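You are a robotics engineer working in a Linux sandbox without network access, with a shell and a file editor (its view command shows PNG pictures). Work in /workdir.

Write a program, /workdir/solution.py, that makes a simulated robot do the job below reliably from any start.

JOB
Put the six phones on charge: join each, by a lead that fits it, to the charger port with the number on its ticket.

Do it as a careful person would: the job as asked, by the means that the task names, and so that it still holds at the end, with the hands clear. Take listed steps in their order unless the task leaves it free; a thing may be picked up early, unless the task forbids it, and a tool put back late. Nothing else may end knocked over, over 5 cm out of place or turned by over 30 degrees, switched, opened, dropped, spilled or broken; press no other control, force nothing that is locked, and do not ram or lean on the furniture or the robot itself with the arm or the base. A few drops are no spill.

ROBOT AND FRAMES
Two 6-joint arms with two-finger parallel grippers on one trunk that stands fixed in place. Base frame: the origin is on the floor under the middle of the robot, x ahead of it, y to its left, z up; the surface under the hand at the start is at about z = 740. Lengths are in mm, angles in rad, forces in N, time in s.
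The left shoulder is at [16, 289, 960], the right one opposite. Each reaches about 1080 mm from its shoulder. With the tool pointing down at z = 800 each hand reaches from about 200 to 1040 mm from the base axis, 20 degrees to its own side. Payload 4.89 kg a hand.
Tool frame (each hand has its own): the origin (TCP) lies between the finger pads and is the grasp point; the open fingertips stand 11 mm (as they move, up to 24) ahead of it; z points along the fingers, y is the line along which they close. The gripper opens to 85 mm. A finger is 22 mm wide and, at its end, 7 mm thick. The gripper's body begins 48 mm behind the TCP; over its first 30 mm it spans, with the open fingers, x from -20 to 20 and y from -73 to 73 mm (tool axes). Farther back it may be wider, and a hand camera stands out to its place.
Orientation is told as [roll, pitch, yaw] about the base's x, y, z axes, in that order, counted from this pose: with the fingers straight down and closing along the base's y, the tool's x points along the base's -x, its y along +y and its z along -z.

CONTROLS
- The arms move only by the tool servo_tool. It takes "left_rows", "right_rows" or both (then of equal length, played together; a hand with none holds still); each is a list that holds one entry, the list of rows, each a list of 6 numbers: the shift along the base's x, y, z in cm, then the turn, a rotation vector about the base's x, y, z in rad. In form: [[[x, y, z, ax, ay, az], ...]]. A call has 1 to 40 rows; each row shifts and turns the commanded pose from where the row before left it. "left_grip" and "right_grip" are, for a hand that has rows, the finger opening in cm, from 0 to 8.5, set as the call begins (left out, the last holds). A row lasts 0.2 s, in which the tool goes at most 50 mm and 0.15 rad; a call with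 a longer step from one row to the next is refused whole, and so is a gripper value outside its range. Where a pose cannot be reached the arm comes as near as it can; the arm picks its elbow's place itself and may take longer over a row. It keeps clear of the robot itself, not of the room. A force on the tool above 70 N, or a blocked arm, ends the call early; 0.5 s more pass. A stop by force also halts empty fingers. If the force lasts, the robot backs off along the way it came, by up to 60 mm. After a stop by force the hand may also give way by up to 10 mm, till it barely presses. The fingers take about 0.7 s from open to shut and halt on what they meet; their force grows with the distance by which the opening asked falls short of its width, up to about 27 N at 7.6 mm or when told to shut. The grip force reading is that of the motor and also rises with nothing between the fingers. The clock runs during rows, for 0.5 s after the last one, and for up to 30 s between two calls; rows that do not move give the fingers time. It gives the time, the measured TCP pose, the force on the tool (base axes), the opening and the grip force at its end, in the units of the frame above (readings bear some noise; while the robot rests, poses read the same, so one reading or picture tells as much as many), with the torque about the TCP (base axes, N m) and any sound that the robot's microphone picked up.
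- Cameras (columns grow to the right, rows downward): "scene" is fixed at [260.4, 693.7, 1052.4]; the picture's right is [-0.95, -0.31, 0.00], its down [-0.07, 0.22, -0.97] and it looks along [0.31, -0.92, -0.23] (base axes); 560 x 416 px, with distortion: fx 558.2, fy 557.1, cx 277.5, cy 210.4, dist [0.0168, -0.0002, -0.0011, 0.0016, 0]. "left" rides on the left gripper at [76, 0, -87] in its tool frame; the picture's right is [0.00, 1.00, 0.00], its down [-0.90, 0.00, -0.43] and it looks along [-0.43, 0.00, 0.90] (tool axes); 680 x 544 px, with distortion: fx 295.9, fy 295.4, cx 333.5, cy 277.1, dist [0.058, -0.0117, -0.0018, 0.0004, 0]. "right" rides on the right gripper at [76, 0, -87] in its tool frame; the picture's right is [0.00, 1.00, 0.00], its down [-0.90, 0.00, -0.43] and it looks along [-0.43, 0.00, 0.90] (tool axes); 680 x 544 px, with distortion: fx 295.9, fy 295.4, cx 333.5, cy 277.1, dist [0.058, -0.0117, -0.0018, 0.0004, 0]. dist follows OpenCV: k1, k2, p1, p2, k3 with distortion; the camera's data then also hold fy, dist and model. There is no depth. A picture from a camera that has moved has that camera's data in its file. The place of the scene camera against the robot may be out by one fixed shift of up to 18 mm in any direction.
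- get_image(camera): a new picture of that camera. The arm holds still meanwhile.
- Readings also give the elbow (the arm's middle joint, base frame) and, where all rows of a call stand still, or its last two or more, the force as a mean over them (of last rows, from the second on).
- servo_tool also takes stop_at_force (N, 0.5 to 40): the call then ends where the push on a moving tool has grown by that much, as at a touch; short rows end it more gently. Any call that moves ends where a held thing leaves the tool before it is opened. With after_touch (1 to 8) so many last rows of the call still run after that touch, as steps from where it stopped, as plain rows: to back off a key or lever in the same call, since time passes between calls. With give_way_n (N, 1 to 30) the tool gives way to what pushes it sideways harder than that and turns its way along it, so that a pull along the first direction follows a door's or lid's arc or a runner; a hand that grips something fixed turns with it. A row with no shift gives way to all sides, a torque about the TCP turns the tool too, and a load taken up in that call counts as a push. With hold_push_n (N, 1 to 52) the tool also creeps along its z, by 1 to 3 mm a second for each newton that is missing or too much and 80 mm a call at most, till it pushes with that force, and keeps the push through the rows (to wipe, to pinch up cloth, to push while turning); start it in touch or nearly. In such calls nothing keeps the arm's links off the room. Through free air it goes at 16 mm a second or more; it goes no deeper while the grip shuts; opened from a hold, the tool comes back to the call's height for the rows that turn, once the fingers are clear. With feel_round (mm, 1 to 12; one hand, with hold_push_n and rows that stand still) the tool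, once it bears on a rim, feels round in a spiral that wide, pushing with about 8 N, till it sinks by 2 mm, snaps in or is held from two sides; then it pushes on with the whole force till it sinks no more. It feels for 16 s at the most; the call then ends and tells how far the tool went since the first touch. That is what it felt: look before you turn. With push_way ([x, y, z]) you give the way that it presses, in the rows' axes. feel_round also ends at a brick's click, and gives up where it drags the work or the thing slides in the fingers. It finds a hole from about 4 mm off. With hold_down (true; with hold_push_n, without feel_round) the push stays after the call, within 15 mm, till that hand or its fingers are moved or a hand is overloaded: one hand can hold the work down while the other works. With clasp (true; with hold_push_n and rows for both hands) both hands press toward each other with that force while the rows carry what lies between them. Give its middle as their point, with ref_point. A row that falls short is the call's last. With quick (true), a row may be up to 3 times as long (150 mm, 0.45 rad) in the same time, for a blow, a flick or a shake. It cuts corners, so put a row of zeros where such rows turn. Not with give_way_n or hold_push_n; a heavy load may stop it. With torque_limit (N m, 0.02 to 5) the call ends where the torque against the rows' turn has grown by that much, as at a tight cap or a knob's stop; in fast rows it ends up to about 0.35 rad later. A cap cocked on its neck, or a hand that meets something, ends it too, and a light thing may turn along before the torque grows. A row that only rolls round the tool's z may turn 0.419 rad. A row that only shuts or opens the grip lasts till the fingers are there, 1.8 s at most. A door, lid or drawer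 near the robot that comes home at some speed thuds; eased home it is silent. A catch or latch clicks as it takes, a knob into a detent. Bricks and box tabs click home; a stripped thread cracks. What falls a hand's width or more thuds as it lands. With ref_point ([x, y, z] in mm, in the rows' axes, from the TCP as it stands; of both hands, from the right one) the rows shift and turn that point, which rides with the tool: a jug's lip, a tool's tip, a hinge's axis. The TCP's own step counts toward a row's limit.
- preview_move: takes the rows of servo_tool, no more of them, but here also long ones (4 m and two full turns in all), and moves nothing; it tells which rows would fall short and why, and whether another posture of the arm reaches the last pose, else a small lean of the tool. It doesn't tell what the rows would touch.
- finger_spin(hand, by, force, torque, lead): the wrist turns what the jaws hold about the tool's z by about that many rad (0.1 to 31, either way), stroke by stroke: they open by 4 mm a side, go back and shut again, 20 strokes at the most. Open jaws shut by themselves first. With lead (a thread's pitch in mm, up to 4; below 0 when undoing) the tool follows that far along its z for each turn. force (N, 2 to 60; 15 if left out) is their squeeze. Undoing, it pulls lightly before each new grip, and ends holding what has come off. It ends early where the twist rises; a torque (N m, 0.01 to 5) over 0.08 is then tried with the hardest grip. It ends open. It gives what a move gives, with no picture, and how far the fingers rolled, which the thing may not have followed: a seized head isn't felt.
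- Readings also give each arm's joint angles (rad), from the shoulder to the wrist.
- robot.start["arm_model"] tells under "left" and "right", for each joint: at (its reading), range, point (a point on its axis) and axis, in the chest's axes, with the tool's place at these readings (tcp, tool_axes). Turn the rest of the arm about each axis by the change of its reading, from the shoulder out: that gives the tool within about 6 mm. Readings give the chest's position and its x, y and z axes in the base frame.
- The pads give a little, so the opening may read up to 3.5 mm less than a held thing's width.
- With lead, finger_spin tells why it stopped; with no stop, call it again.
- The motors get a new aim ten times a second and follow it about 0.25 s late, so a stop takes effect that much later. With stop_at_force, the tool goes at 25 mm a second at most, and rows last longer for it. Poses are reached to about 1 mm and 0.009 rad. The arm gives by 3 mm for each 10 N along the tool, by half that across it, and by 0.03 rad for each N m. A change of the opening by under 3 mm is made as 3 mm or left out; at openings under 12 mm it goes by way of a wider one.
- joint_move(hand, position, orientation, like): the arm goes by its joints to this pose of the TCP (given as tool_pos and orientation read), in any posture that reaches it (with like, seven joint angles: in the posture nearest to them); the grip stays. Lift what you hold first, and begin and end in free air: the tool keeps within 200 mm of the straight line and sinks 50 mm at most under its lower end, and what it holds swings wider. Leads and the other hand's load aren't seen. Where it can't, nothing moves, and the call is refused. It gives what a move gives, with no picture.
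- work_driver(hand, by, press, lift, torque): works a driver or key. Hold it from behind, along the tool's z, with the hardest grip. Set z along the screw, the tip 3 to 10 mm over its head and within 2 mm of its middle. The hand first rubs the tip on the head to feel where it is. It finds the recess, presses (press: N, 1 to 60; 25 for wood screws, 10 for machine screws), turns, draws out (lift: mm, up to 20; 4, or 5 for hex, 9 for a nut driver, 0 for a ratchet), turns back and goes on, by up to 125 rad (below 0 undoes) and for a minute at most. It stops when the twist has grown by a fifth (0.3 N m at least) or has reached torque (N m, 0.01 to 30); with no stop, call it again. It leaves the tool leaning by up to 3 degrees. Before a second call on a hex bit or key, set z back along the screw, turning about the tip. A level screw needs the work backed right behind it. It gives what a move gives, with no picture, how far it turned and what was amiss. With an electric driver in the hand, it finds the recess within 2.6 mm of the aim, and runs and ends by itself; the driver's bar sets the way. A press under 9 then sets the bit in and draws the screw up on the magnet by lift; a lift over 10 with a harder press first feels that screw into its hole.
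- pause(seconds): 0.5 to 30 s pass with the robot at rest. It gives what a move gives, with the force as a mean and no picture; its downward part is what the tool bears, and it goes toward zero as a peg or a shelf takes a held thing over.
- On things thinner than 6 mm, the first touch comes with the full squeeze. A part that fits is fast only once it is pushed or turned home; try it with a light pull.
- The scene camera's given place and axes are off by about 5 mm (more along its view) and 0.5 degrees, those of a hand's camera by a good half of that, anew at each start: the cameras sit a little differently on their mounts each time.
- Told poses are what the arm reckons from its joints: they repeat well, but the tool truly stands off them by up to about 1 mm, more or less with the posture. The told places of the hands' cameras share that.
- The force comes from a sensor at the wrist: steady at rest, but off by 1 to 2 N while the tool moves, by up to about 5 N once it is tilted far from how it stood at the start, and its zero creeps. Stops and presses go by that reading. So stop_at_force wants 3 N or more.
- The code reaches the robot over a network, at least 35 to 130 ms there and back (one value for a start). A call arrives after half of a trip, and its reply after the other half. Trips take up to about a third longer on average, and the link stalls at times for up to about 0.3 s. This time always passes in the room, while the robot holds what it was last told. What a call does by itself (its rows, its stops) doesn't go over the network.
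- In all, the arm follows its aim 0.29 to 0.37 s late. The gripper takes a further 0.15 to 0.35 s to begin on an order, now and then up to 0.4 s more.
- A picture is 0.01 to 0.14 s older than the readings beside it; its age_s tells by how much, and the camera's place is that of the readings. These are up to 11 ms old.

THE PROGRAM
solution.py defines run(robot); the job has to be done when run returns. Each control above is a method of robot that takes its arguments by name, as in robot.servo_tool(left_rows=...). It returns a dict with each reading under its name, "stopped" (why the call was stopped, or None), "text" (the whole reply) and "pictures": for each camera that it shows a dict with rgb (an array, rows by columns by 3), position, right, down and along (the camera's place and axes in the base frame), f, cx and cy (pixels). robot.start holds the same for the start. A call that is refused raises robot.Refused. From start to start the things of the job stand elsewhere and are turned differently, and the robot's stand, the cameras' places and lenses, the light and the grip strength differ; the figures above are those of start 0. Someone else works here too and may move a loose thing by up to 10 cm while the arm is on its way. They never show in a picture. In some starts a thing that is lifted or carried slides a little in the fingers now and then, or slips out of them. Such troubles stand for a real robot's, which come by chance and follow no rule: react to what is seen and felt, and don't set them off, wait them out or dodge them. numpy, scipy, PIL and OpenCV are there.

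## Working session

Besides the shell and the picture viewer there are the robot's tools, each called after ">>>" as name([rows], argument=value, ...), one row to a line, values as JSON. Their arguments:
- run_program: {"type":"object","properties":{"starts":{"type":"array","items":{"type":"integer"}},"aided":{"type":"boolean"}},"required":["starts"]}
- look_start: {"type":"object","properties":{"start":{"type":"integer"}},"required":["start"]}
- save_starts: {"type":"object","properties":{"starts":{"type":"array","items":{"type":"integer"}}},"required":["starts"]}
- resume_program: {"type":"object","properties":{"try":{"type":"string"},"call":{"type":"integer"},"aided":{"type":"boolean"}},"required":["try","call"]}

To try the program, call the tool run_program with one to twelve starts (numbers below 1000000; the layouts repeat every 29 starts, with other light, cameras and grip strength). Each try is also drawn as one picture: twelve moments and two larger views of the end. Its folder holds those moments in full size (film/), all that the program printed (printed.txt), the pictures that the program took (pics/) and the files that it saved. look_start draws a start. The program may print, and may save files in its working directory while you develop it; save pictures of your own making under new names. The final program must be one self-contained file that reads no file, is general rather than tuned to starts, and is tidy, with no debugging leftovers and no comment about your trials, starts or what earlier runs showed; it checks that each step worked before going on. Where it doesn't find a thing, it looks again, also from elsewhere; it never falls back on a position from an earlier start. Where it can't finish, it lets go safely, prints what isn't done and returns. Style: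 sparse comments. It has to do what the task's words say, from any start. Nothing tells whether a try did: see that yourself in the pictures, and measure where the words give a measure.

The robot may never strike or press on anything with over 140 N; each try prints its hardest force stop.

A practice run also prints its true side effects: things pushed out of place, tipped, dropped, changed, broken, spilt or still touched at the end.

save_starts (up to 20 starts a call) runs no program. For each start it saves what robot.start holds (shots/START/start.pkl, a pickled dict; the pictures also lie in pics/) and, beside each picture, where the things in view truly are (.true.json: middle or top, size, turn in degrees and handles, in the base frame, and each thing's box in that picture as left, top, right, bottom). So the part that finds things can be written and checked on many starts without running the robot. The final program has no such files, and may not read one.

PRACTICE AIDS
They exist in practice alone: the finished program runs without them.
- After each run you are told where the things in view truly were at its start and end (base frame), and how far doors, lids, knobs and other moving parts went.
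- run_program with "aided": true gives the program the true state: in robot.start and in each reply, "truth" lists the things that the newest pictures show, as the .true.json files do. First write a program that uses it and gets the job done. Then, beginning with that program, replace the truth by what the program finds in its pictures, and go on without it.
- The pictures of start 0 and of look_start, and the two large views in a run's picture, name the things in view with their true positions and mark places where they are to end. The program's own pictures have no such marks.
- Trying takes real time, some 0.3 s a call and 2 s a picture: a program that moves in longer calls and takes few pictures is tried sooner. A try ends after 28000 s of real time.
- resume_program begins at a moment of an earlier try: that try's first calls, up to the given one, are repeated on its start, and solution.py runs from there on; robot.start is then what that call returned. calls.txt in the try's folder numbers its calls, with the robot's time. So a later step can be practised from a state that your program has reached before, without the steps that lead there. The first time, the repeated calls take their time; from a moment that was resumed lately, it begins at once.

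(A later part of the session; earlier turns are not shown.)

```bash
cd /workdir/dev; cat job.py | head -520
```

```text
from skills import *

SOCKET_HEIGHT = 32.0
ELBOW_ROOM = 25.0


class Listener:
    """The robot, with counts of the sounds heard: a plug snaps in and pops out."""

    def __init__(self, robot):
        self.robot, self.start, self.snaps, self.pops = robot, robot.start, 0, 0

    def hear(self, reply):
        heard = " ".join(line for line in reply["text"].splitlines() if line.startswith("heard"))
        self.snaps += heard.count("snap")
        self.pops += heard.count("pop")
        return reply

    def servo_tool(self, **orders):
        try:
            return self.hear(self.robot.servo_tool(**orders))
        except self.robot.Refused as refusal:
            raise Unable(f"a move was refused: {refusal}")

    def get_image(self, camera):
        return self.hear(self.robot.get_image(camera=camera))


class Socket:
    """A hole as each hand that serves it has measured it; the colour of its plug and the hand that put that in."""

    def __init__(self, y, kinds):
        self.y, self.kinds, self.places, self.contrasts = y, kinds, {}, {}
        self.colour = self.hand = None
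        self.tries = self.shifts = self.misses = 0

    @property
    def place(self):
        return np.mean(list(self.places.values()), 0)


class Link:
    """A phone's socket and the port that its ticket names."""

    def __init__(self, number, phone, port):
        self.number, self.phone, self.port, self.sockets = number, phone, port, (phone, port)

    @property
    def begun(self):
        return self.phone.colour or self.port.colour

    @property
    def done(self):
        return self.phone.colour and self.port.colour


class Lead:
    """The small and the wide plug, the cable from one to the other, and how sure it is that they belong together."""

    def __init__(self, plugs, path, margin):
        self.plugs, self.path, self.margin = plugs, path, margin
        self.link, self.keep_off = None, []

    @property
    def loose_ends(self):
        return [end for end in (0, 1) if not self.plugs[end].socket]

    def path_from(self, end):
        return self.path[::-1] if end else self.path


def best_pairs(costs, count):
    """The cheapest count pairs of a row and a column, and their cost."""
    rows, columns = costs.shape
    count = min(count, rows, columns)
    padded = np.pad(costs, ((0, columns - count), (0, rows - count)))
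    padded[rows:, columns:] = 1e6
    pairs = [(i, j) for i, j in zip(*optimize.linear_sum_assignment(padded)) if i < rows and j < columns]
    return sum(costs[pair] for pair in pairs), pairs


def threat(plug, outline):
    """About 1 if a cable along this outline would cover or shut in the plug, 0 if it stays well away."""
    clearance = plug.clearance(outline)
    return np.clip((ELBOW_ROOM + 7 - clearance) / 14, 0, 1) + 0.01 * max(0, -clearance)


class Job:
    def __init__(self, robot):
        self.robot = Listener(robot)
        self.hands = self.left, self.right = Hand(self.robot, "left"), Hand(self.robot, "right")
        self.links, self.leads, self.plugs, self.charts = [], [], [], {}

    @property
    def sockets(self):
        return [socket for link in self.links for socket in link.sockets]

    def side_of(self, point):
        return self.left if point[1] > self.middle else self.right

    def travel(self, hand, pose, grip=OPEN):
        """Go there through free air, with the other arm out of the way."""
        move({**{other: [other.park] for other in self.hands}, hand: [pose]}, grip=grip, rest=1)

    def visit(self, hand, lens, axes):
        self.travel(hand, hand.viewpoint(lens, axes))
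        return hand.look()

    # The charger and the phones

    def find_fixture(self):
        for x, y in ((620, 20), (680, -60), (560, -100), (640, 120)):
            found = find_charger(self.visit(self.left, [x, y, 1090], attitude(0, PITCH)))
            if found:
                self.face, self.middle = found
                self.right.wall = self.middle - 520
                return
        raise Unable("the charger was not found")

    def digits(self, hand, first, last, height, count):
        for x, y in ((-60, 0), (-30, 30), (-90, -20), (-45, 60)):
            lens = [self.face + x, self.middle + (first + last) / 2 + y, TABLE + 220]
            view = self.visit(hand, lens, attitude(0, PITCH))
            digits = find_digits(view, self.face, self.middle + first, self.middle + last, TABLE + height)
            if len(digits) == count:
                return digits
        raise Unable("the numbers could not be read")

    def read_tickets(self):
        tickets = self.digits(self.left, 105, 380, 38, 3) + self.digits(self.right, -380, -105, 38, 3)
        labels = self.digits(self.right, -105, 105, 56, 6)
        likeness = np.array([[ticket @ label for _, label in labels] for _, ticket in tickets])
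        for row, column in zip(*optimize.linear_sum_assignment(-likeness)):
            if likeness[row, column] < 0.8:
                raise Unable("a ticket matches no port")
            phone, port = Socket(tickets[row][0], ("flat", "round")), Socket(labels[column][0], ("wide",))
            self.links.append(Link(column + 1, phone, port))

    def measure(self, hand, sockets):
        """Find these sockets with this hand's camera. Gives those that show an empty hole."""
        if not sockets:
            return []
        ys = [socket.y for socket in sockets]
        stops = np.linspace(max(ys) + 45, min(ys) - 45, 3 + int(np.ptp(ys) / 80))
        views = [self.visit(hand, [self.face - 128, y, TABLE + 103], attitude(0, -0.6)) for y in stops]
        glide(hand, (hand.aim + [-40, 0, 80], hand.aim_axes))
        empty = []
        for socket in sockets:
            guess = np.array([self.face, socket.y, TABLE + SOCKET_HEIGHT])
            place, kind, contrast = find_socket(views, guess, socket.kinds)
            if contrast > max(0.22, 0.7 * socket.contrasts.get(hand, 0)) and abs(place[2] - guess[2]) < 3.5:
                socket.places[hand], socket.y, socket.kinds = place, place[1], (kind,)
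                socket.contrasts.setdefault(hand, contrast)
                empty.append(socket)
        return empty

    def serves(self, hand, socket):
        return (hand.sign * (socket.y - self.middle) > -60
                and hand.room(np.array([self.face - 20, socket.y, TABLE + 54]), attitude(0, PITCH)) > -10)

    def find_sockets(self):
        for hand in self.hands:
            for _ in range(3):
                self.measure(hand, [own for own in self.sockets if self.serves(hand, own) and hand not in own.places])
        if not all(socket.places for socket in self.sockets):
            raise Unable("a socket was not found")
        self.face = np.median([link.port.place[0] for link in self.links])

    # The leads

    def seated(self, socket):
        """A plugged-in plug where the survey shows it."""
        middle = self.charts[self.side_of(socket.place)].view.drop(socket.place - [BODY / 2, 0, 0], AXIS)
        return Plug(socket.kinds[0], socket.colour, [*middle[:2], 0], socket=socket)

    def loose_plugs(self, chart, wanted):
        x, y = chart.grid[..., 0], chart.grid[..., 1]
        allowed = wanted & (x < self.face + np.where(abs(y - self.middle) < 105, -4, 12))
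        for socket in self.sockets:
            if socket.colour:
                spot = chart.view.drop(socket.place - [BODY / 2, 0, 0], AXIS)
                allowed &= (abs(x - spot[0]) > 22) | (abs(y - spot[1]) > 12)
        return [plug for plug in find_plugs(chart, allowed) if plug.score > 0.4]

    def survey(self, offset):
        views = {hand: [] for hand in self.hands}
        lenses = {hand: offset + [self.face - 170, self.middle + 180 * hand.sign, TABLE + 280] for hand in views}
        for pitch in (-0.3, 0.3):
            move({hand: [hand.viewpoint(lenses[hand], attitude(0, pitch))] for hand in views}, grip=OPEN, rest=1)
            for hand in views:
                views[hand].insert(0, hand.look())
        self.take_stock(views)

    def take_stock(self, views):
        plugs = []
        for hand in self.hands:
            chart = Chart(views[hand], self.face - 420, self.face + 40, self.middle - 520, self.middle + 520, 1.0)
            aside = hand.sign * (chart.grid[..., 1] - self.middle)
            plugs += self.loose_plugs(chart, (aside > -20) & (aside < 470))
            self.charts[hand] = chart
        for old in (lead.plugs[end] for lead in self.leads for end in lead.loose_ends):
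            plug = fit_plug([self.charts[self.side_of(old.middle)]], old.kind, old.colour, old.pose * [1, 1, 1, 0, 0])
            plug.score += 0.15
            plugs += [plug] * int(plug.score > 0.35)
        self.plugs = distinct(plugs)
        self.plugs += [self.seated(socket) for link in self.links for socket in link.sockets
                       if socket.colour and not link.done]
        self.leads = [lead for colour in KINDS for lead in self.pair_up(colour)]

    def follow(self, plug, goals):
        own = self.charts[self.side_of(plug.middle)]
        other = next(chart for chart in self.charts.values() if chart is not own)
        return trace(own, merged(own, other, plug.colour), plug, goals)

    def pair_up(self, colour):
        """Which plugs share a cable, by tracing and by what the last survey found."""
        ends = [[plug for plug in self.plugs if (plug.colour, plug.kind) == (colour, kind)] for kind in KINDS[colour]]
        if not all(ends):
            return []
        costs, paths = zip(*(self.follow(small, ends[1]) for small in ends[0]))
        costs = np.minimum(costs, 40)
        costs += np.add.outer(*([25 * max(0, 0.7 - p.score) - 50 * bool(p.socket) for p in plugs] for plugs in ends))
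        costs += 200 * np.outer(*([bool(plug.socket) for plug in plugs] for plugs in ends))
        for lead in self.leads:
            stayed = ([np.exp(-(np.linalg.norm(plug.middle - old.middle) / 50) ** 2) * (old.colour == colour)
                       for plug in plugs] for old, plugs in zip(lead.plugs, ends))
            costs -= 0.7 * min(lead.margin, 15) * np.outer(*stayed)
        count = sum(not link.done and KINDS[colour][0] in link.phone.kinds for link in self.links)
        total, pairs = best_pairs(costs, count)
        leads = []
        for row, column in pairs:
            barred = costs.copy()
            barred[row, column] += 40
            margin = best_pairs(barred, count)[0] - total
            leads.append(Lead([ends[0][row], ends[1][column]], paths[row][column], margin))
        return leads

    # The order of the work

    def allot(self):
        """Give each unfinished link a lead: the one it has begun with, else the nearest that fits."""
        def distance(link, lead):
            filled = [socket if socket.colour else None for socket in link.sockets]
            if filled != [plug.socket for plug in lead.plugs] or lead.plugs[0].kind not in link.phone.kinds:
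                return 1e8
            return (lead.path[:, 1].mean() - link.phone.y) ** 2

        links = [link for link in self.links if not link.done]
        costs = np.reshape([distance(link, lead) for link in links for lead in self.leads], (len(links), len(self.leads)))
        for row, column in zip(*optimize.linear_sum_assignment(costs)):
            self.leads[column].link = links[row] if costs[row, column] < 1e8 else None
        return [lead for lead in self.leads if lead.link]

    def ground(self, link):
        """The outline of the table that the link's cable encloses."""
        cable = drape(*(Plug("wide", None, [self.face - BODY / 2, socket.y, 0]) for socket in link.sockets))
        return np.float32([[self.face + 60, link.phone.y], *cable[::3, :2], [self.face + 60, link.port.y]])

    def lane(self, socket):
        """The line over which a cable hangs from this socket."""
        return np.float32([[self.face + 60, socket.y], [self.face - 130, socket.y]])

    def plan(self):
        """The leads in the order that lays the fewest cables over loose plugs."""
        leads = self.allot()
        costs = np.zeros((len(leads), len(leads)))
        for row, lead in zip(costs, leads):
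            link, ground = lead.link, self.ground(lead.link)
            row += [sum(threat(other.plugs[end], ground) for end in other.loose_ends) for other in leads]
            row += abs(link.phone.y - link.port.y) / 3000 + 2 * max(0, link.phone.tries + link.port.tries - 5)
            row += bool(link.begun) * (-3 if lead.margin > 6 else 1)
        order = min(permutations(range(len(leads))), key=lambda order: sum(costs[p] for p in combinations(order, 2)))
        grounds = [self.ground(link) for link in self.links if link.done]
        for index in order:
            leads[index].keep_off, grounds = grounds, grounds + [self.ground(leads[index].link)]
        return [leads[index] for index in order]

    def first_end(self, lead):
        def trouble(end):
            plug, other, socket = lead.plugs[end], lead.plugs[1 - end], lead.link.sockets[end]
            span = np.hypot(self.face - BODY - RELIEF - other.tail[0], socket.y - other.tail[1])
            rival = any(link.sockets[1 - end].colour == plug.colour and not link.done for link in self.links)
            return (0.5 * threat(other, self.lane(socket)) + max(0, span - 190) / 50 + 0.3 * socket.tries
                    + 2 * (rival and lead.margin < 8) + abs(plug.middle[1] - socket.y) / 1000)

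        return min(lead.loose_ends, key=trouble)

    def in_the_way(self, queue, first):
        """A lead and an end to shift before this end of the first lead is plugged in, if there is any."""
        link = queue[0].link
        for lead in queue:
            outline = self.lane(link.sockets[first]) if lead is queue[0] else self.ground(link)
            for end in lead.loose_ends:
                plug, socket = lead.plugs[end], lead.link.sockets[end]
                covered = plug.clearance(outline) < ELBOW_ROOM and socket is not link.sockets[first]
                if socket.shifts < 3 and (covered or not self.holds(plug, socket)):
                    return lead, end
        return None

    # Handling a plug

    def limit(self, y):
        return min([self.face] + [socket.place[0] for socket in self.sockets if abs(socket.y - y) < 65]) - 2

    def fits(self, grip, hand):
        x, y = grip.centre[:2]
        overhung = x > self.face - 110 and any(abs(own.y - y) < grip.opening / 2 for own in self.sockets if own.colour)
        return not overhung and grip.front() < self.limit(y) and grip.pose_for(hand) is not None

    def holds(self, plug, socket):
        """The hands and grips with which the plug could go straight into the socket, if nothing lay beside it."""
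        if abs(plug.heading) > 1.6 or not -0.6 < plug.tilt < 0.3:
            return []
        hands = sorted(socket.places, key=lambda hand: -hand.sign * (plug.middle[1] - self.middle))
        pitch = PITCH + max(0, -0.15 - plug.tilt)
        grips = [Grip(plug.point(along), plug.heading, plug.shape.width, pitch) for along in (0, -3, -6)]
        return [(hand, grip) for hand in hands for grip in grips if self.fits(grip, hand) and hand.room(*grip.pose()) > 0]

    def close_look(self, lead, end):
        """Find the plug's pose in space, from both sides and along the fingers' way. Gives the hand and last chart."""
        plug = lead.plugs[end]
        hand = next((hand for hand, _ in self.holds(plug, lead.link.sockets[end])), self.side_of(plug.middle))
        axes, (x, y, _) = attitude(np.clip(plug.heading, -1.2, 1.2), PITCH), plug.middle
        lenses = [plug.middle - 165 * axes[:, 2] + aside * axes[:, 1] for aside in (95, -95, 0)]
        charts = [Chart([self.visit(hand, lens, axes)], x - 90, x + 90, y - 90, y + 90, 0.5) for lens in lenses]
        lead.plugs[end] = self.locate(plug, charts[::-1])
        return hand, charts[-1]

    def locate(self, plug, charts):
        guesses = self.loose_plugs(charts[0], np.linalg.norm(charts[0].grid - plug.middle, axis=2) < 15)
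        guesses = [guess for guess in guesses if (guess.kind, guess.colour) == (plug.kind, plug.colour)]
        guesses = sorted(guesses, key=lambda guess: -guess.score)[:2]
        guesses.append(fit_plug(charts[:1], plug.kind, plug.colour, plug.pose))
        found = max((fit_plug(charts, plug.kind, plug.colour, guess.pose, flat=False) for guess in guesses),
                    key=lambda fit: fit.score + 0.1 * np.cos(fit.heading - plug.heading))
        if found.score < 0.25:
            raise Unable("the plug is not where it was")
        return found.settled()

    def free_space(self, lead, end, reach):
        """A chart, the distance from other things on it, and that from where cables are still to come."""
        plug, chart = lead.plugs[end], self.charts[self.side_of(lead.plugs[end].middle)]
        free = ((blur(chart.cover, 1.0) < 0.5) & chart.seen).astype(np.uint8)

        def cells(points):
            return [np.rint(points[:, :2] - chart.corner).astype(np.int32)[:, ::-1]]

        own = (lead.path_from(end)[:reach + 20], 7), (plug.point([-22, 24]), 9), (plug.point([-6, 15]), plug.shape.width + 6)
        for points, width in own:
            cv2.polylines(free, cells(points), False, 1, width)
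        for socket in self.sockets:
            if socket.colour:
                cv2.polylines(free, cells(self.lane(socket) + [55, 0]), False, 0, 6)
        spare = free.copy()
        for outline in lead.keep_off + [self.lane(lead.link.sockets[1 - end])]:
            cv2.fillPoly(spare, cells(outline), 0)
            cv2.polylines(spare, cells(outline), False, 0, 20)
        return chart, cv2.distanceTransform(free, cv2.DIST_L2, 3), cv2.distanceTransform(spare, cv2.DIST_L2, 3)

    def free_spot(self, hand, grip, lead, end):
        """The merit of the best place to draw this grip to, the grip there and where that leaves the plug."""
        plug, other, socket = lead.plugs[end], lead.plugs[1 - end], lead.link.sockets[end]
        held = np.r_[grip.centre[:2], AXIS]
        reach = np.linalg.norm(lead.path_from(end) - held[:2], axis=1).argmin()
        chart, free, spare = self.free_space(lead, end, reach)
        anchor = other.socket.place - [BODY + RELIEF, 0, 0] if other.socket else other.tail
        tether = max(0.8 * (CABLE - STRIDE * reach), np.linalg.norm(held - anchor))
        turn = np.clip(grip.heading - plug.heading, -1.7, 1.7) - grip.heading
        turn *= np.clip(1.2 - np.linalg.norm(plug.middle - held) / 100, 0, 1)
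        offset = attitude(turn) @ attitude() @ (plug.middle - held)
        start, stages = np.r_[plug.point([0, -25]), [held]], np.linspace(0.3, 1, 8)[:, None, None]
        options = []
        for shift in lattice(np.arange(-144, 61, 8), np.arange(-128, 129, 8), [0]):
            distance, stretch = np.linalg.norm(shift), np.linalg.norm(held + shift - anchor) - tether
            if distance < 12 * min(socket.shifts, 4) or (other.socket and stretch > 0):
                continue
            spot = Plug(plug.kind, plug.colour, [*(held + shift + offset)[:2], plug.heading + turn])
            way = start + stages * (np.r_[spot.point([0, -25]), [held + shift]] - start)
            brushed = (chart.at(free, way) < [8, 5, grip.opening / 2 + 7]).any(1).mean()
            between = np.linspace(spot.tail, other.tail, 20)
            astride = (chart.at(spare, between) == 0).mean() * np.linalg.norm(spot.tail - other.tail) * (not other.socket)
            merit = (min(chart.at(spare, spot.point(np.linspace(-20, 12, 5))).min(), 25) - 0.1 * distance - 12 * brushed
                     - 0.3 * max(0, shift @ ahead(plug.heading)) - 0.5 * max(0, spot.middle[0] - self.face + 50)
                     - 0.1 * max(0, stretch) - 0.12 * astride)
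            options.append((merit, shift, spot))
        for merit, shift, spot in sorted(options, key=lambda option: -option[0]):
            moved = grip._replace(centre=held + shift, heading=grip.heading + turn)
            after = Grip(spot.middle, spot.heading, plug.shape.width, PITCH).pose()
            if self.fits(moved, hand) and max(arm.room(*after) for arm in socket.places) > 10:
                return merit, moved, spot
        return None

    def centre_on_cable(self, hand, grip, colour):
        """This grip set right by a look from straight above."""
        x, y = grip.centre[:2]
        chart = Chart([self.visit(hand, [x, y, TABLE + 170], grip.pose()[1])], x - 40, x + 40, y - 40, y + 40, 0.5)
        grips = [grip._replace(centre=[x, y, AXIS] + aside * ahead(grip.heading + np.pi / 2), heading=grip.heading + turn)
                 for aside, turn in lattice(np.arange(-7, 7.1, 0.5), [0, -0.1, 0.1, -0.2, 0.2])]

        def merit(option):
            line = option.centre + np.outer(np.linspace(-11, 11, 9), ahead(option.heading))
            return chart.at(blur(getattr(chart, colour), 2), line).mean() - option.clutter(chart)

        grip = max((option for option in grips if self.fits(option, hand)), key=merit, default=None)
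        if grip is None or merit(grip) < 0.15:
            raise Unable("the cable does not lie free")
        return grip

    def shift(self, lead, end, chart):
        """Draw a plug to a better place, by its body, neck or cable."""
        plug, socket = lead.plugs[end], lead.link.sockets[end]
        path = np.r_[plug.point(np.arange(-10, -23, -4))[:, :2], lead.path_from(end)[1:]]
        grips = [Grip(plug.middle, plug.heading, plug.shape.width, 0), Grip(plug.point(-27), plug.heading, 5, 0)]
        for index in range(7, 50, 2):
            way = path[index - 3] - path[index + 3]
            grips.append(Grip(path[index], np.arctan2(way[1], way[0]), 5, 0))
        plans = []
        for rank, grip in enumerate(grips):
            grip = grip._replace(heading=wrap(grip.heading + np.pi * (abs(grip.heading) > 1.65)))
            clutter = grip.clutter(chart if rank < 6 else self.charts[self.side_of(plug.middle)])
            hands = [hand for hand in self.hands if self.fits(grip, hand)]
            if hands and clutter < 0.7 and len(plans) < 5:
                hand = self.side_of(plug.middle) if len(hands) > 1 else hands[0]
                option = self.free_spot(hand, grip, lead, end)
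                if option:
                    plans.append((option[0] - 15 * clutter - 3 * np.sqrt(rank), hand, grip) + option[1:])
        if not plans:
            raise Unable("no free hold on the lead")
        plans.sort(key=lambda plan: -plan[0])
        _, hand, grip, moved, spot = plans[(socket.shifts - 1) // 2 % len(plans)]
        if grip.width == 5:
            grip = self.centre_on_cable(hand, grip, plug.colour)
        position, axes = grip.pose_for(hand)
        self.travel(hand, (position + 80 * UP, axes))
        take(hand, grip)
        glide(hand, (hand.aim + 6 * UP, axes))
        lay(hand, moved)
        lead.plugs[end] = spot

    def clear_away(self, lead, end):
        lead.link.sockets[end].shifts += 1
        self.shift(lead, end, self.close_look(lead, end)[1])

    def lift(self, hand, plug):
        """Draw the held plug back along the table till it is clear of the phones, and raise it."""
        back = max(0, (plug.tip[0] - self.limit(plug.tip[1]) + 8) / max(np.cos(plug.heading), 0.5))
        drawn, axes = hand.aim + 2 * UP - back * ahead(plug.heading), hand.aim_axes
        glide(hand, (drawn, axes), (drawn - (CARRY - plug.middle[2]) * axes[:, 2], axes), step=12)

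    def plug_in(self, lead, end):
        """One go at plugging in this end of the lead, or at making it ready for that."""
        socket = lead.link.sockets[end]
        socket.tries += 1
        hand, chart = self.close_look(lead, end)
        plug = lead.plugs[end]
        grips = [grip for arm, grip in self.holds(plug, socket) if arm is hand and grip.clutter(chart) < 0.5]
        if not grips or socket.misses > 1:
            socket.shifts, socket.misses = socket.shifts + 1, 0
            return self.shift(lead, end, chart)
        socket.misses += 1
        table = take(hand, grips[0])
        tip = (plug.tip + (table - TABLE) * UP - hand.position) @ hand.axes * [1, 0, 1]
        self.lift(hand, plug)
        if abs(hand.opening - plug.shape.width) < 1.8:
            place, axes = socket.places[hand].copy(), attitude(0, grips[0].pitch + plug.tilt)
            place[2] = (place[2] + table + SOCKET_HEIGHT) / 2
            above = np.array([place[0] - 20, place[1], CARRY]) - axes @ tip
            glide(hand, (np.minimum(above, [hand.aim[0], np.inf, np.inf]), axes), (above, axes), step=15)
            slack = max(self.face - place[0], 0)
            if insert(hand, tip, axes, place, plug.shape.nose + slack):
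                socket.colour, socket.hand, socket.places[hand] = plug.colour, hand, place + [slack, 0, 0]
                lead.plugs[end] = self.seated(socket)
                return let_go(hand)
            glide(hand, (hand.aim - [12, 0, 0], hand.aim_axes), (above, axes), step=6)
        option = self.free_spot(hand, grips[0], lead, end)
        resting = option[1] if option else grips[0]
        position, axes = resting.pose_for(hand)
        glide(hand, (position + (CARRY - AXIS) * UP, axes), step=15)
        lay(hand, resting)
        self.measure(hand, [socket])
        raise Unable("the plug did not go in")

    def press(self, socket):
        """Feel for the plug in this socket and push it home. True if it was not home before."""
        hand, width, loose = socket.hand, SHAPES[socket.kinds[0]].width, False
        position, axes = Grip(socket.places[hand] - [BODY / 2 + 4, 0, 0], 0, width, PITCH).pose()
        position[2] += socket.places[hand][2] - AXIS
        self.travel(hand, (position - 90 * axes[:, 2], axes), width + 9)
        if not move({hand: [(position, axes)]}, step=5, stop_at_force=4)["stopped"]:
            glide(hand, (hand.aim, axes), grip=0, rest=5)
            if hand.opening < width / 2:
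                socket.colour, loose = None, True
            elif abs(hand.opening - width) < 1.8:
                loose = push(hand, hand.aim + [22, 0, 0], 25)
        let_go(hand)
        return loose

    def check_seats(self):
        """For each pop, look for the empty hole, or else feel for the plug that has come partly out."""
        pops, self.robot.pops = self.robot.pops, 0
        for hand in self.hands if pops else ():
            for socket in self.measure(hand, [own for own in self.sockets if own.colour and own.hand is hand]):
                socket.colour, pops = None, pops - 1
        for socket in self.sockets:
            if socket.colour and pops > 0:
                pops -= self.press(socket)

    def step(self, idle):
        self.check_seats()
        if all(link.done for link in self.links):
            return
        self.survey(min(idle, 1) * 35 * ahead(2.4 * idle))
        queue = self.plan()
        if queue and (len(queue) == sum(not link.done for link in self.links) or idle > 1):
            end = self.first_end(queue[0])
            obstacle = self.in_the_way(queue, end)
            if obstacle:
                self.clear_away(*obstacle)
            else:
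                self.plug_in(queue[0], end)
```

```bash
cd /workdir/dev; sed -n 520,560p job.py; cat skills.py
```

```text
                self.plug_in(queue[0], end)

    def connect_all(self):
        idle = best = 0
        while idle < 30 and (self.robot.pops or not all(link.done for link in self.links)):
            try:
                self.step(idle)
            except Unable:
                self.release()
            count = sum(bool(socket.colour) for socket in self.sockets)
            idle, best = (0, count) if count > best else (idle + 1, best)

    def release(self):
        for hand in self.hands:
            if hand.position[2] < TABLE + 110:
                let_go(hand)

    def work(self):
        self.find_fixture()
        self.read_tickets()
        self.find_sockets()
        self.connect_all()

    def park(self):
        move({hand: [hand.park] for hand in self.hands})


def run(robot):
    job = Job(robot)
    for stage in (job.work, job.release, job.park):
        try:
            stage()
        except Unable as reason:
            print("Stopped:", reason)
    for number in sorted(set(range(1, 7)) - {link.number for link in job.links if link.done}):
        print(f"Phone {number} is not on charge.")
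from tracer import *

PITCH = -0.35
TIP = 23.8
CARRY = TABLE + 62
PLAY = (0.06, 0.025)


class Grip(namedtuple("Grip", "centre heading width pitch")):
    """Where the fingertips come down round a thing of this width; their pitch is along its heading."""

    @property
    def opening(self):
        return max(self.width + 8, 13)

    def pose(self, roll=0.0):
        axes = attitude(self.heading, 0, roll) @ attitude() @ attitude(0, self.pitch)
        position = np.r_[self.centre[:2], 0] - axes @ [0, 0, TIP]
        position[2] = TABLE + 11 * abs(axes[2, 0]) + (self.opening / 2 + 7) * abs(axes[2, 1]) - TIP * axes[2, 2]
        return position, axes

    def pose_for(self, hand):
        """The least rolled pose that this arm has room for."""
        poses = (self.pose(roll) for roll in (0, -0.05, -0.1, -0.15))
        return next((pose for pose in poses if hand.room(*pose) > 0), None)

    def front(self):
        """The largest x that the fingers reach at the height of the charger or under it."""
        along, across = np.cos(self.heading), abs(np.sin(self.heading))
        low = 11 * abs(along) + (self.opening / 2 + 7) * across
        high = 20 * abs(along) + (self.opening / 2 + 32) * across + 50 * np.tan(self.pitch) * along
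        return self.centre[0] + max(low, high)

    def clutter(self, chart):
        across = np.linspace(self.width / 2 + 1 + 3.5 * chart.cell, self.opening / 2 + 7.5, 6)
        spots = np.add.outer(np.linspace(-12, 10, 12), 1j * np.r_[across, -across])
        points = planar(complex(*self.centre[:2]) + np.exp(1j * self.heading) * spots)
        return np.sort(chart.at(chart.cover, points), None)[-4:].mean()


def glide(hand, *path, **options):
    reply = move({hand: path}, **options)
    if reply["stopped"]:
        raise Unable(f"the {hand.side} arm was stopped: {reply['stopped']}")


def lower(hand, position, axes):
    """Go down along the fingers till they touch, at about this pose. Gives how much sooner they did."""
    if not move({hand: [(position - 7 * axes[:, 2], axes)]}, step=5, stop_at_force=6)["stopped"]:
        move({hand: [(position + 4 * axes[:, 2], axes)]}, step=1.2, stop_at_force=4)
    return hand.position[2] - position[2]


def take(hand, grip):
    """Close the fingers just above the table. Gives the table's height as this arm reckons it."""
    position, axes = grip.pose_for(hand)
    glide(hand, (position - 60 * axes[:, 2], axes), grip=grip.opening, rest=1)
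    early = lower(hand, position, axes)
    if early > 2.5:
        raise Unable("something is in the way of the fingers")
    glide(hand, (position + (early + 1.3) * UP, axes))
    glide(hand, (hand.aim, axes), grip=0, rest=5)
    if hand.opening < grip.width / 3:
        raise Unable("the fingers closed on nothing")
    return TABLE + np.clip(early, -1, 1)


def let_go(hand):
    glide(hand, (hand.aim, hand.aim_axes), grip=min(max(hand.opening + 7, 13), OPEN), rest=4)
    glide(hand, (hand.aim - 75 * hand.aim_axes[:, 2], hand.aim_axes), step=25)


def lay(hand, grip):
    position, axes = grip.pose_for(hand)
    glide(hand, (position - 8 * axes[:, 2], axes), step=8)
    move({hand: [(position + UP, axes)]}, step=2, stop_at_force=4)
    let_go(hand)


def push(hand, position, force):
    """Push toward this position, then ease off. True if a plug has snapped in."""
    snaps = hand.robot.snaps
    move({hand: [(position, hand.aim_axes)]}, step=1.2, stop_at_force=force)
    if np.linalg.norm(hand.force) > 8:
        move({hand: [(hand.position - [1.5, 0, 0], hand.aim_axes)]})
    return hand.robot.snaps > snaps


def probe(hand, tip, axes, place, depth):
    """One straight push of the held plug at place. Gives where its tip stuck, or None if it snapped in."""
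    mouth = place - axes @ tip
    glide(hand, (mouth - [5, 0, 0], axes), step=3, rest=1)
    for force in (22, 35):
        if push(hand, mouth + [depth + force / 4, 0, 0], force):
            return None
        if hand.position[0] < mouth[0] + depth - 2:
            break
    stop = hand.position + hand.axes @ tip
    glide(hand, (mouth - [5, 0, 0], axes), step=3)
    return stop


def likeliest_angles(tried, depths):
    """The pitch and roll to try next: a plug jams the deeper, the less it is out of line."""
    angles = lattice(np.arange(-0.21, 0.22, 0.03), np.arange(-0.15, 0.16, 0.015))
    off = np.linalg.norm((angles[:, None] - tried) / PLAY, axis=2)
    misfit = np.var(4 / np.maximum(off, 1) - depths, axis=1) * len(tried) / 0.3
    ruled_out = (20 / (1 + (off / 0.9) ** 6)).sum(1)
    return angles[(misfit + ruled_out + np.linalg.norm(angles / [0.08, 0.05], axis=1)).argmin()]


def insert(hand, tip, axes, place, depth):
    """Feel for the hole with the held plug, then for the angle that doesn't jam. True once it has snapped in."""
    glide(hand, (place - axes @ tip - [8, 0, 0], axes), step=12, rest=2)
    stops = []
    for side, up in ((0, 0), (0, 2), (0, -2), (2, 0), (-2, 0), (0, -4), (0, 4), (0, -6), (0, 6)):
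        stops.append(probe(hand, tip, axes, place + [0, side, up], depth))
        if stops[-1] is None:
            return True
        if np.ptp(stops, axis=0)[0] > 1.3:
            break
    if np.ptp(stops, axis=0)[0] < 0.7:
        return False
    tried, stops = [np.zeros(2)], [max(stops, key=lambda stop: stop[0])]
    for _ in range(14):
        depths = [stop[0] for stop in stops]
        tried.append(likeliest_angles(tried, depths))
        turned = attitude(0, *tried[-1]) @ attitude() @ axes
        stops.append(probe(hand, tip, turned, np.r_[place[0], stops[np.argmax(depths)][1:]], depth))
        if stops[-1] is None:
            return True
    return False
```

```bash
cd /workdir/dev; cat core.py fixture.py
```

```text
import cv2
import numpy as np
from scipy import ndimage, optimize
from scipy.spatial.transform import Rotation

TABLE = 740.0
OPEN = 85.0
UP = np.array([0.0, 0.0, 1.0])
STILL = [0.0] * 6


class Unable(Exception):
    pass


def attitude(yaw=0.0, pitch=0.0, roll=0.0):
    return Rotation.from_euler("xyz", [roll, pitch, yaw]).as_matrix() @ np.diag([-1.0, 1.0, -1.0])


def sample(image, uv):
    flat = np.asarray(uv, np.float32).reshape(1, -1, 2)
    values = [cv2.remap(image, flat[:, i:i + 32000], None, cv2.INTER_LINEAR, borderMode=cv2.BORDER_REPLICATE)
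              for i in range(0, flat.shape[1], 32000)]
    return np.concatenate(values, 1).reshape(np.shape(uv)[:-1])


def blur(image, sigma):
    return cv2.GaussianBlur(image, (0, 0), sigma)


def disc(size):
    return cv2.getStructuringElement(cv2.MORPH_ELLIPSE, (size, size))


class View:
    """A picture with its camera; fix is the mount's shift and turn in the camera's axes."""

    def __init__(self, picture, fix=np.zeros(6)):
        u, _, v = np.linalg.svd([picture[k] for k in ("right", "down", "along")])
        self.origin = np.asarray(picture["position"], float) + fix[:3] @ u @ v
        self.axes = Rotation.from_rotvec(fix[3:]).as_matrix() @ u @ v
        self.focal = np.array([picture["f"], picture.get("fy", picture["f"])])
        self.centre = np.array([picture["cx"], picture["cy"]])
        self.dist = np.asarray(picture.get("dist", np.zeros(5)), float)
        self.rgb = picture["rgb"]

    def project(self, points):
        q = (np.asarray(points, float) - self.origin) @ self.axes.T
        depth = np.maximum(q[..., 2], 1e-3)
        x, y = q[..., 0] / depth, q[..., 1] / depth
        r = np.minimum(x * x + y * y, 3.0)
        k1, k2, p1, p2, k3 = self.dist
        gain = 1 + r * (k1 + r * (k2 + r * k3))
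        bent = [x * gain + 2 * p1 * x * y + p2 * (r + 2 * x * x), y * gain + p1 * (r + 2 * y * y) + 2 * p2 * x * y]
        return np.stack(bent, -1) * self.focal + self.centre

    def drop(self, points, height):
        """Where the lines of sight through points meet a level plane."""
        rays = np.asarray(points, float) - self.origin
        return self.origin + rays * ((height - self.origin[2]) / rays[..., 2:])

    def warp(self, image, points):
        uv = self.project(points).astype(np.float32)
        return cv2.remap(image, uv[..., 0], uv[..., 1], cv2.INTER_LINEAR)


def calibrate(picture, position, axes, opening):
    """The hand camera's mounting error, from the grey backs of the two open finger pads."""
    spots = []
    for side in (1, -1):
        inner, outer = side * (opening / 2 + 1.27), side * (opening / 2 + 6.5)
        spots += [[11, inner, z, 0, side, 0] for z in np.linspace(-24.5, 5, 16)]
        spots += [[11, outer, z, 0, -side, 0] for z in np.linspace(-24.5, -3, 12)]
        spots += [[11, y, -26.5, 0, 0, 1] for y in np.linspace(inner + 1.5 * side, outer - side, 6)]
    spots = np.array(spots)
    points, inward = position + spots[:, :3] @ axes.T, spots[:, 3:] @ axes.T
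    grey = picture["rgb"].astype(np.float32).mean(2)
    view, soft = View(picture), blur(grey, 1.5)
    steps = [np.arange(-span, span + 0.1, 0.8) for span in (7.2, 7.2, 12.8)]
    shifts = np.stack(np.meshgrid(*steps), -1).reshape(-1, 1, 3)
    bright, dark = (sample(soft, view.project((points + s * inward)[::2] - shifts @ view.axes)) for s in (0.7, -0.7))
    fix = np.r_[shifts[np.sqrt(np.clip(bright - dark, 0, None)).sum(1).argmax(), 0], 0, 0, 0]
    grey = blur(grey, 0.7)
    spread = np.array([2, 2, 4, 0.003, 0.003, 0.003])
    for reach in (4, 2, 2):
        view = View(picture, fix)
        uv = view.project(points)
        normal = (view.project(points + np.cross(inward, axes[:, 0])) - uv)[:, ::-1] * [1, -1]
        normal *= ((view.project(points + inward) - uv) * normal).sum(1, keepdims=True)
        normal /= np.linalg.norm(normal, axis=1, keepdims=True)
        offsets = np.arange(-reach, reach + 0.01, 0.1)
        bright, dark = (sample(grey, uv[:, None] + (offsets[:, None] + s) * normal[:, None]) for s in (0.7, -0.7))
        weight = np.clip(bright - dark - 0.6 * (bright - dark).max(1, keepdims=True), 1e-6, None)
        edge = uv + (weight @ offsets / weight.sum(1))[:, None] * normal

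        def misfit(f):
            return np.r_[((View(picture, f).project(points) - edge) * normal).sum(1) / 0.3, f / spread]

        fix = optimize.least_squares(misfit, fix, loss="soft_l1", x_scale=spread).x
    return fix, np.abs(misfit(fix)[:-6]).mean() * 0.3


class Hand:
    """One arm: its readings, its commanded pose and its camera."""

    def __init__(self, robot, side):
        self.robot, self.side = robot, side
        self.sign = 1 if side == "left" else -1
        self.read(robot.start)
        self.aim, self.aim_axes = self.position, self.axes
        picture = robot.start["pictures"][side]
        self.fix, _ = calibrate(picture, self.position, self.axes, self.opening)
        self.lens = (View(picture, self.fix).origin - self.position) @ self.axes
        self.base = np.add(robot.start["chest position"], robot.start["arm_model"][side]["point"][0])
        self.park = np.array([480.0, 380 * self.sign, 1120]), attitude()
        self.wall = -np.inf

    def read(self, reply):
        self.position = np.array(reply[self.side + "_tool_pos"])
        self.axes = attitude(*reply[self.side + "_orientation"][::-1])
        self.force = np.array(reply[self.side + "_force"])
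        self.opening = reply[self.side + "_gripper_width"]

    def rows(self, path, step):
        rows = []
        for position, axes in path:
            shift = np.asarray(position) - self.aim
            turn = Rotation.from_matrix(axes @ self.aim_axes.T).as_rotvec()
            count = int(np.ceil(max(1, np.linalg.norm(shift) / step, np.linalg.norm(turn) / 0.14)))
            rows += [np.r_[shift / 10, turn] / count] * count
            self.aim, self.aim_axes = np.array(position, float), axes
        return [list(map(float, row)) for row in rows]

    def room(self, position, axes):
        """What the arm has to spare at this pose, in reach and toward the side wall."""
        wrist = position - 242 * axes[:, 2] - self.base
        bearing = np.arctan2(wrist[1], wrist[0]) + self.sign * np.arcsin(134 / max(np.hypot(*wrist[:2]), 134))
        inward = self.sign * np.array([np.sin(bearing), -np.cos(bearing), 0])
        forward = self.sign * np.cross(inward, axes[:, 2])
        forearm_end = wrist - 100 * forward / np.linalg.norm(forward) - 127 * inward
        return min(800 - np.linalg.norm(forearm_end), self.base[1] + forearm_end[1] - self.wall - 80)

    def viewpoint(self, lens, axes):
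        """The tool pose that puts the camera at lens, or as near to it as the arm has room for."""
        position = np.asarray(lens, float) - axes @ self.lens
        for _ in range(40):
            if self.room(position, axes) < 0:
                position[:2] += 0.02 * ([500, 150 * self.sign] - position[:2])
        return position, axes

    def look(self):
        view = View(self.robot.get_image(camera=self.side)["pictures"][self.side], self.fix)
        view.finger_row = view.project(self.position + self.axes @ [11, 0, 27 - self.opening / 6.5])[1] - 4
        return view


def move(paths, step=45.0, grip=None, rest=0, **options):
    """Play the hands' paths, lists of (position, axes), together."""
    rows = {hand: hand.rows(path, step) for hand, path in paths.items()}
    length = max(map(len, rows.values())) + rest
    for first in range(0, length, 40):
        orders = dict(options)
        for hand, own in rows.items():
            orders[hand.side + "_rows"] = [(own + [STILL] * length)[first:min(first + 40, length)]]
            if grip is not None:
                orders[hand.side + "_grip"] = float(grip) / 10
        reply = hand.robot.servo_tool(**orders)
        if reply["stopped"]:
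            break
    for hand in paths:
        hand.read(reply)
        if reply["stopped"] or (not options and np.linalg.norm(hand.force) < 3.5):
            hand.aim, hand.aim_axes = hand.position, hand.axes
    return reply


def level_grid(x0, x1, y0, y1, height, cell=1.0):
    x, y = np.meshgrid(np.arange(x0, x1, cell), np.arange(y0, y1, cell), indexing="ij")
    return np.stack([x, y, np.full_like(x, height)], -1)


def find_charger(view):
    """Front face x and middle y of the one broad white box with dark print on it."""
    grid = level_grid(450, 1150, -500, 400, TABLE + 56, 2.0)
    rgb = view.warp(view.rgb, grid).astype(np.float32)
    low = rgb.min(2)
    pale = (low > 0.72 * rgb.max(2)) & (low > 0.5 * np.percentile(low, 99))
    solid = ndimage.binary_fill_holes(cv2.morphologyEx(pale.astype(np.uint8), cv2.MORPH_CLOSE, disc(3)))
    labels, count = ndimage.label(cv2.morphologyEx(solid.astype(np.uint8), cv2.MORPH_OPEN, np.ones((17, 25))))
    for label in range(1, count + 1):
        blob = labels == label
        points = grid[blob]
        depth, width = np.ptp(points[:, :2], axis=0)
        if 70 < depth < 200 and 160 < width < 280 and (~pale[blob]).mean() > 0.02:
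            rear = points[points[:, 0] > points[:, 0].max() - 60]
            front = view.drop([np.percentile(points[:, 0], 0.5), 0, TABLE + 56], TABLE)[0]
            return front, (rear[:, 1].min() + rear[:, 1].max()) / 2
    return None
from core import *

HOLES = {"wide": (13.6, 5.7), "flat": (9.7, 3.6), "round": (4.7, 4.7)}


def find_digits(view, face, y0, y1, height):
    """Bold dark digits on a pale ground, left to right, as (y, picture of the digit)."""
    grid = level_grid(face - 2, face + 150, y0, y1, height, 0.5)
    rgb = blur(view.warp(view.rgb, grid).astype(np.float32), 0.8)
    low, red = rgb.min(2), rgb[..., 0]
    ground = cv2.morphologyEx(cv2.morphologyEx(low, cv2.MORPH_OPEN, disc(11)), cv2.MORPH_CLOSE, np.ones((1, 57)))
    ink = (1 - red / (ground + 1)) * (ground > 0.4 * np.percentile(ground, 98))
    labels, _ = ndimage.label(cv2.morphologyEx((ink > 0.45).astype(np.uint8), cv2.MORPH_OPEN, disc(3)))
    digits = []
    for label, (rows, cols) in enumerate(ndimage.find_objects(labels), 1):
        tall, wide = rows.stop - rows.start, cols.stop - cols.start
        if 28 < tall < 64 and 0.2 < wide / tall < 0.9 and (low[rows, cols] > 0.75 * ground[rows, cols]).any():
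            middle = (cols.start + cols.stop - 1) / 2, (rows.start + rows.stop - 1) / 2
            patch = cv2.getRectSubPix(blur((labels == label).astype(np.float32), 1.0), (tall, tall), middle)
            patch = cv2.resize(patch, (24, 24), interpolation=cv2.INTER_AREA).ravel()
            patch -= patch.mean()
            digits.append((y0 + middle[0] / 2, patch / np.linalg.norm(patch)))
    return sorted(digits, key=lambda digit: -digit[0])


def outline(kind, grow):
    half = np.array(HOLES[kind]) / 2
    if kind == "round":
        angles = np.linspace(0, 2 * np.pi, 32, endpoint=False)
        return (half[0] + grow) * np.c_[0 * angles, np.cos(angles), np.sin(angles)]
    long_sides = [[0, y, s * (half[1] + grow)] for s in (1, -1) for y in np.linspace(1 - half[0], half[0] - 1, 10)]
    ends = [[0, s * (half[0] + grow), z] for s in (1, -1) for z in np.linspace(0.8 - half[1], half[1] - 0.8, 6)]
    return np.array(long_sides + ends)


def find_socket(views, guess, kinds):
    """Triangulate the dark hole in its pale rim near guess: its place, kind and contrast."""
    views = sorted(views, key=lambda view: abs(view.origin[1] - guess[1]))[:3]
    views = [view for view in views if abs(view.origin[1] - guess[1]) < 110]
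    images = [blur(np.log(view.rgb.mean(2, dtype=np.float32) + 10), 0.4) for view in views]
    across = np.arange(-16, 16.1, 0.4)
    plane = np.stack(np.meshgrid([0], across, across, indexing="ij"), -1)[0] + guess
    found = []
    for kind in kinds:
        rim, hole = outline(kind, 0.45), outline(kind, -0.45)
        kernel = np.zeros((41, 41), np.float32)
        for ring, weight in ((outline(kind, 0.4), 1), (outline(kind, -0.8), -1)):
            np.add.at(kernel, tuple(np.rint(ring[:, 1:] / 0.4 + 20).astype(int).T), weight)
        peaks = []
        for depth in np.arange(-24, 6, 0.5):
            points = plane + [depth, 0, 0]
            response = cv2.matchTemplate(sum(v.warp(i, points) for v, i in zip(views, images)), kernel, cv2.TM_CCORR)
            row, col = np.unravel_index(response.argmax(), response.shape)
            peaks.append((response.max(), points[row + 20, col + 20]))

        def contrast(p):
            return np.mean([sample(i, v.project(p + rim)) - sample(i, v.project(p + hole))
                            for v, i in zip(views, images)])

        place = climb(contrast, max(peaks, key=lambda peak: peak[0])[1], [0.3] * 3)
        found.append((place, kind, contrast(place)))
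    return max(found, key=lambda item: item[2])


def climb(score, start, steps):
    simplex = start + np.r_[np.zeros((1, len(start))), np.diag(steps)]
    options = {"initial_simplex": simplex, "xatol": 0.01, "fatol": 1e-3, "maxfev": 250}
    return optimize.minimize(lambda p: -score(p), start, method="Nelder-Mead", options=options).x
```

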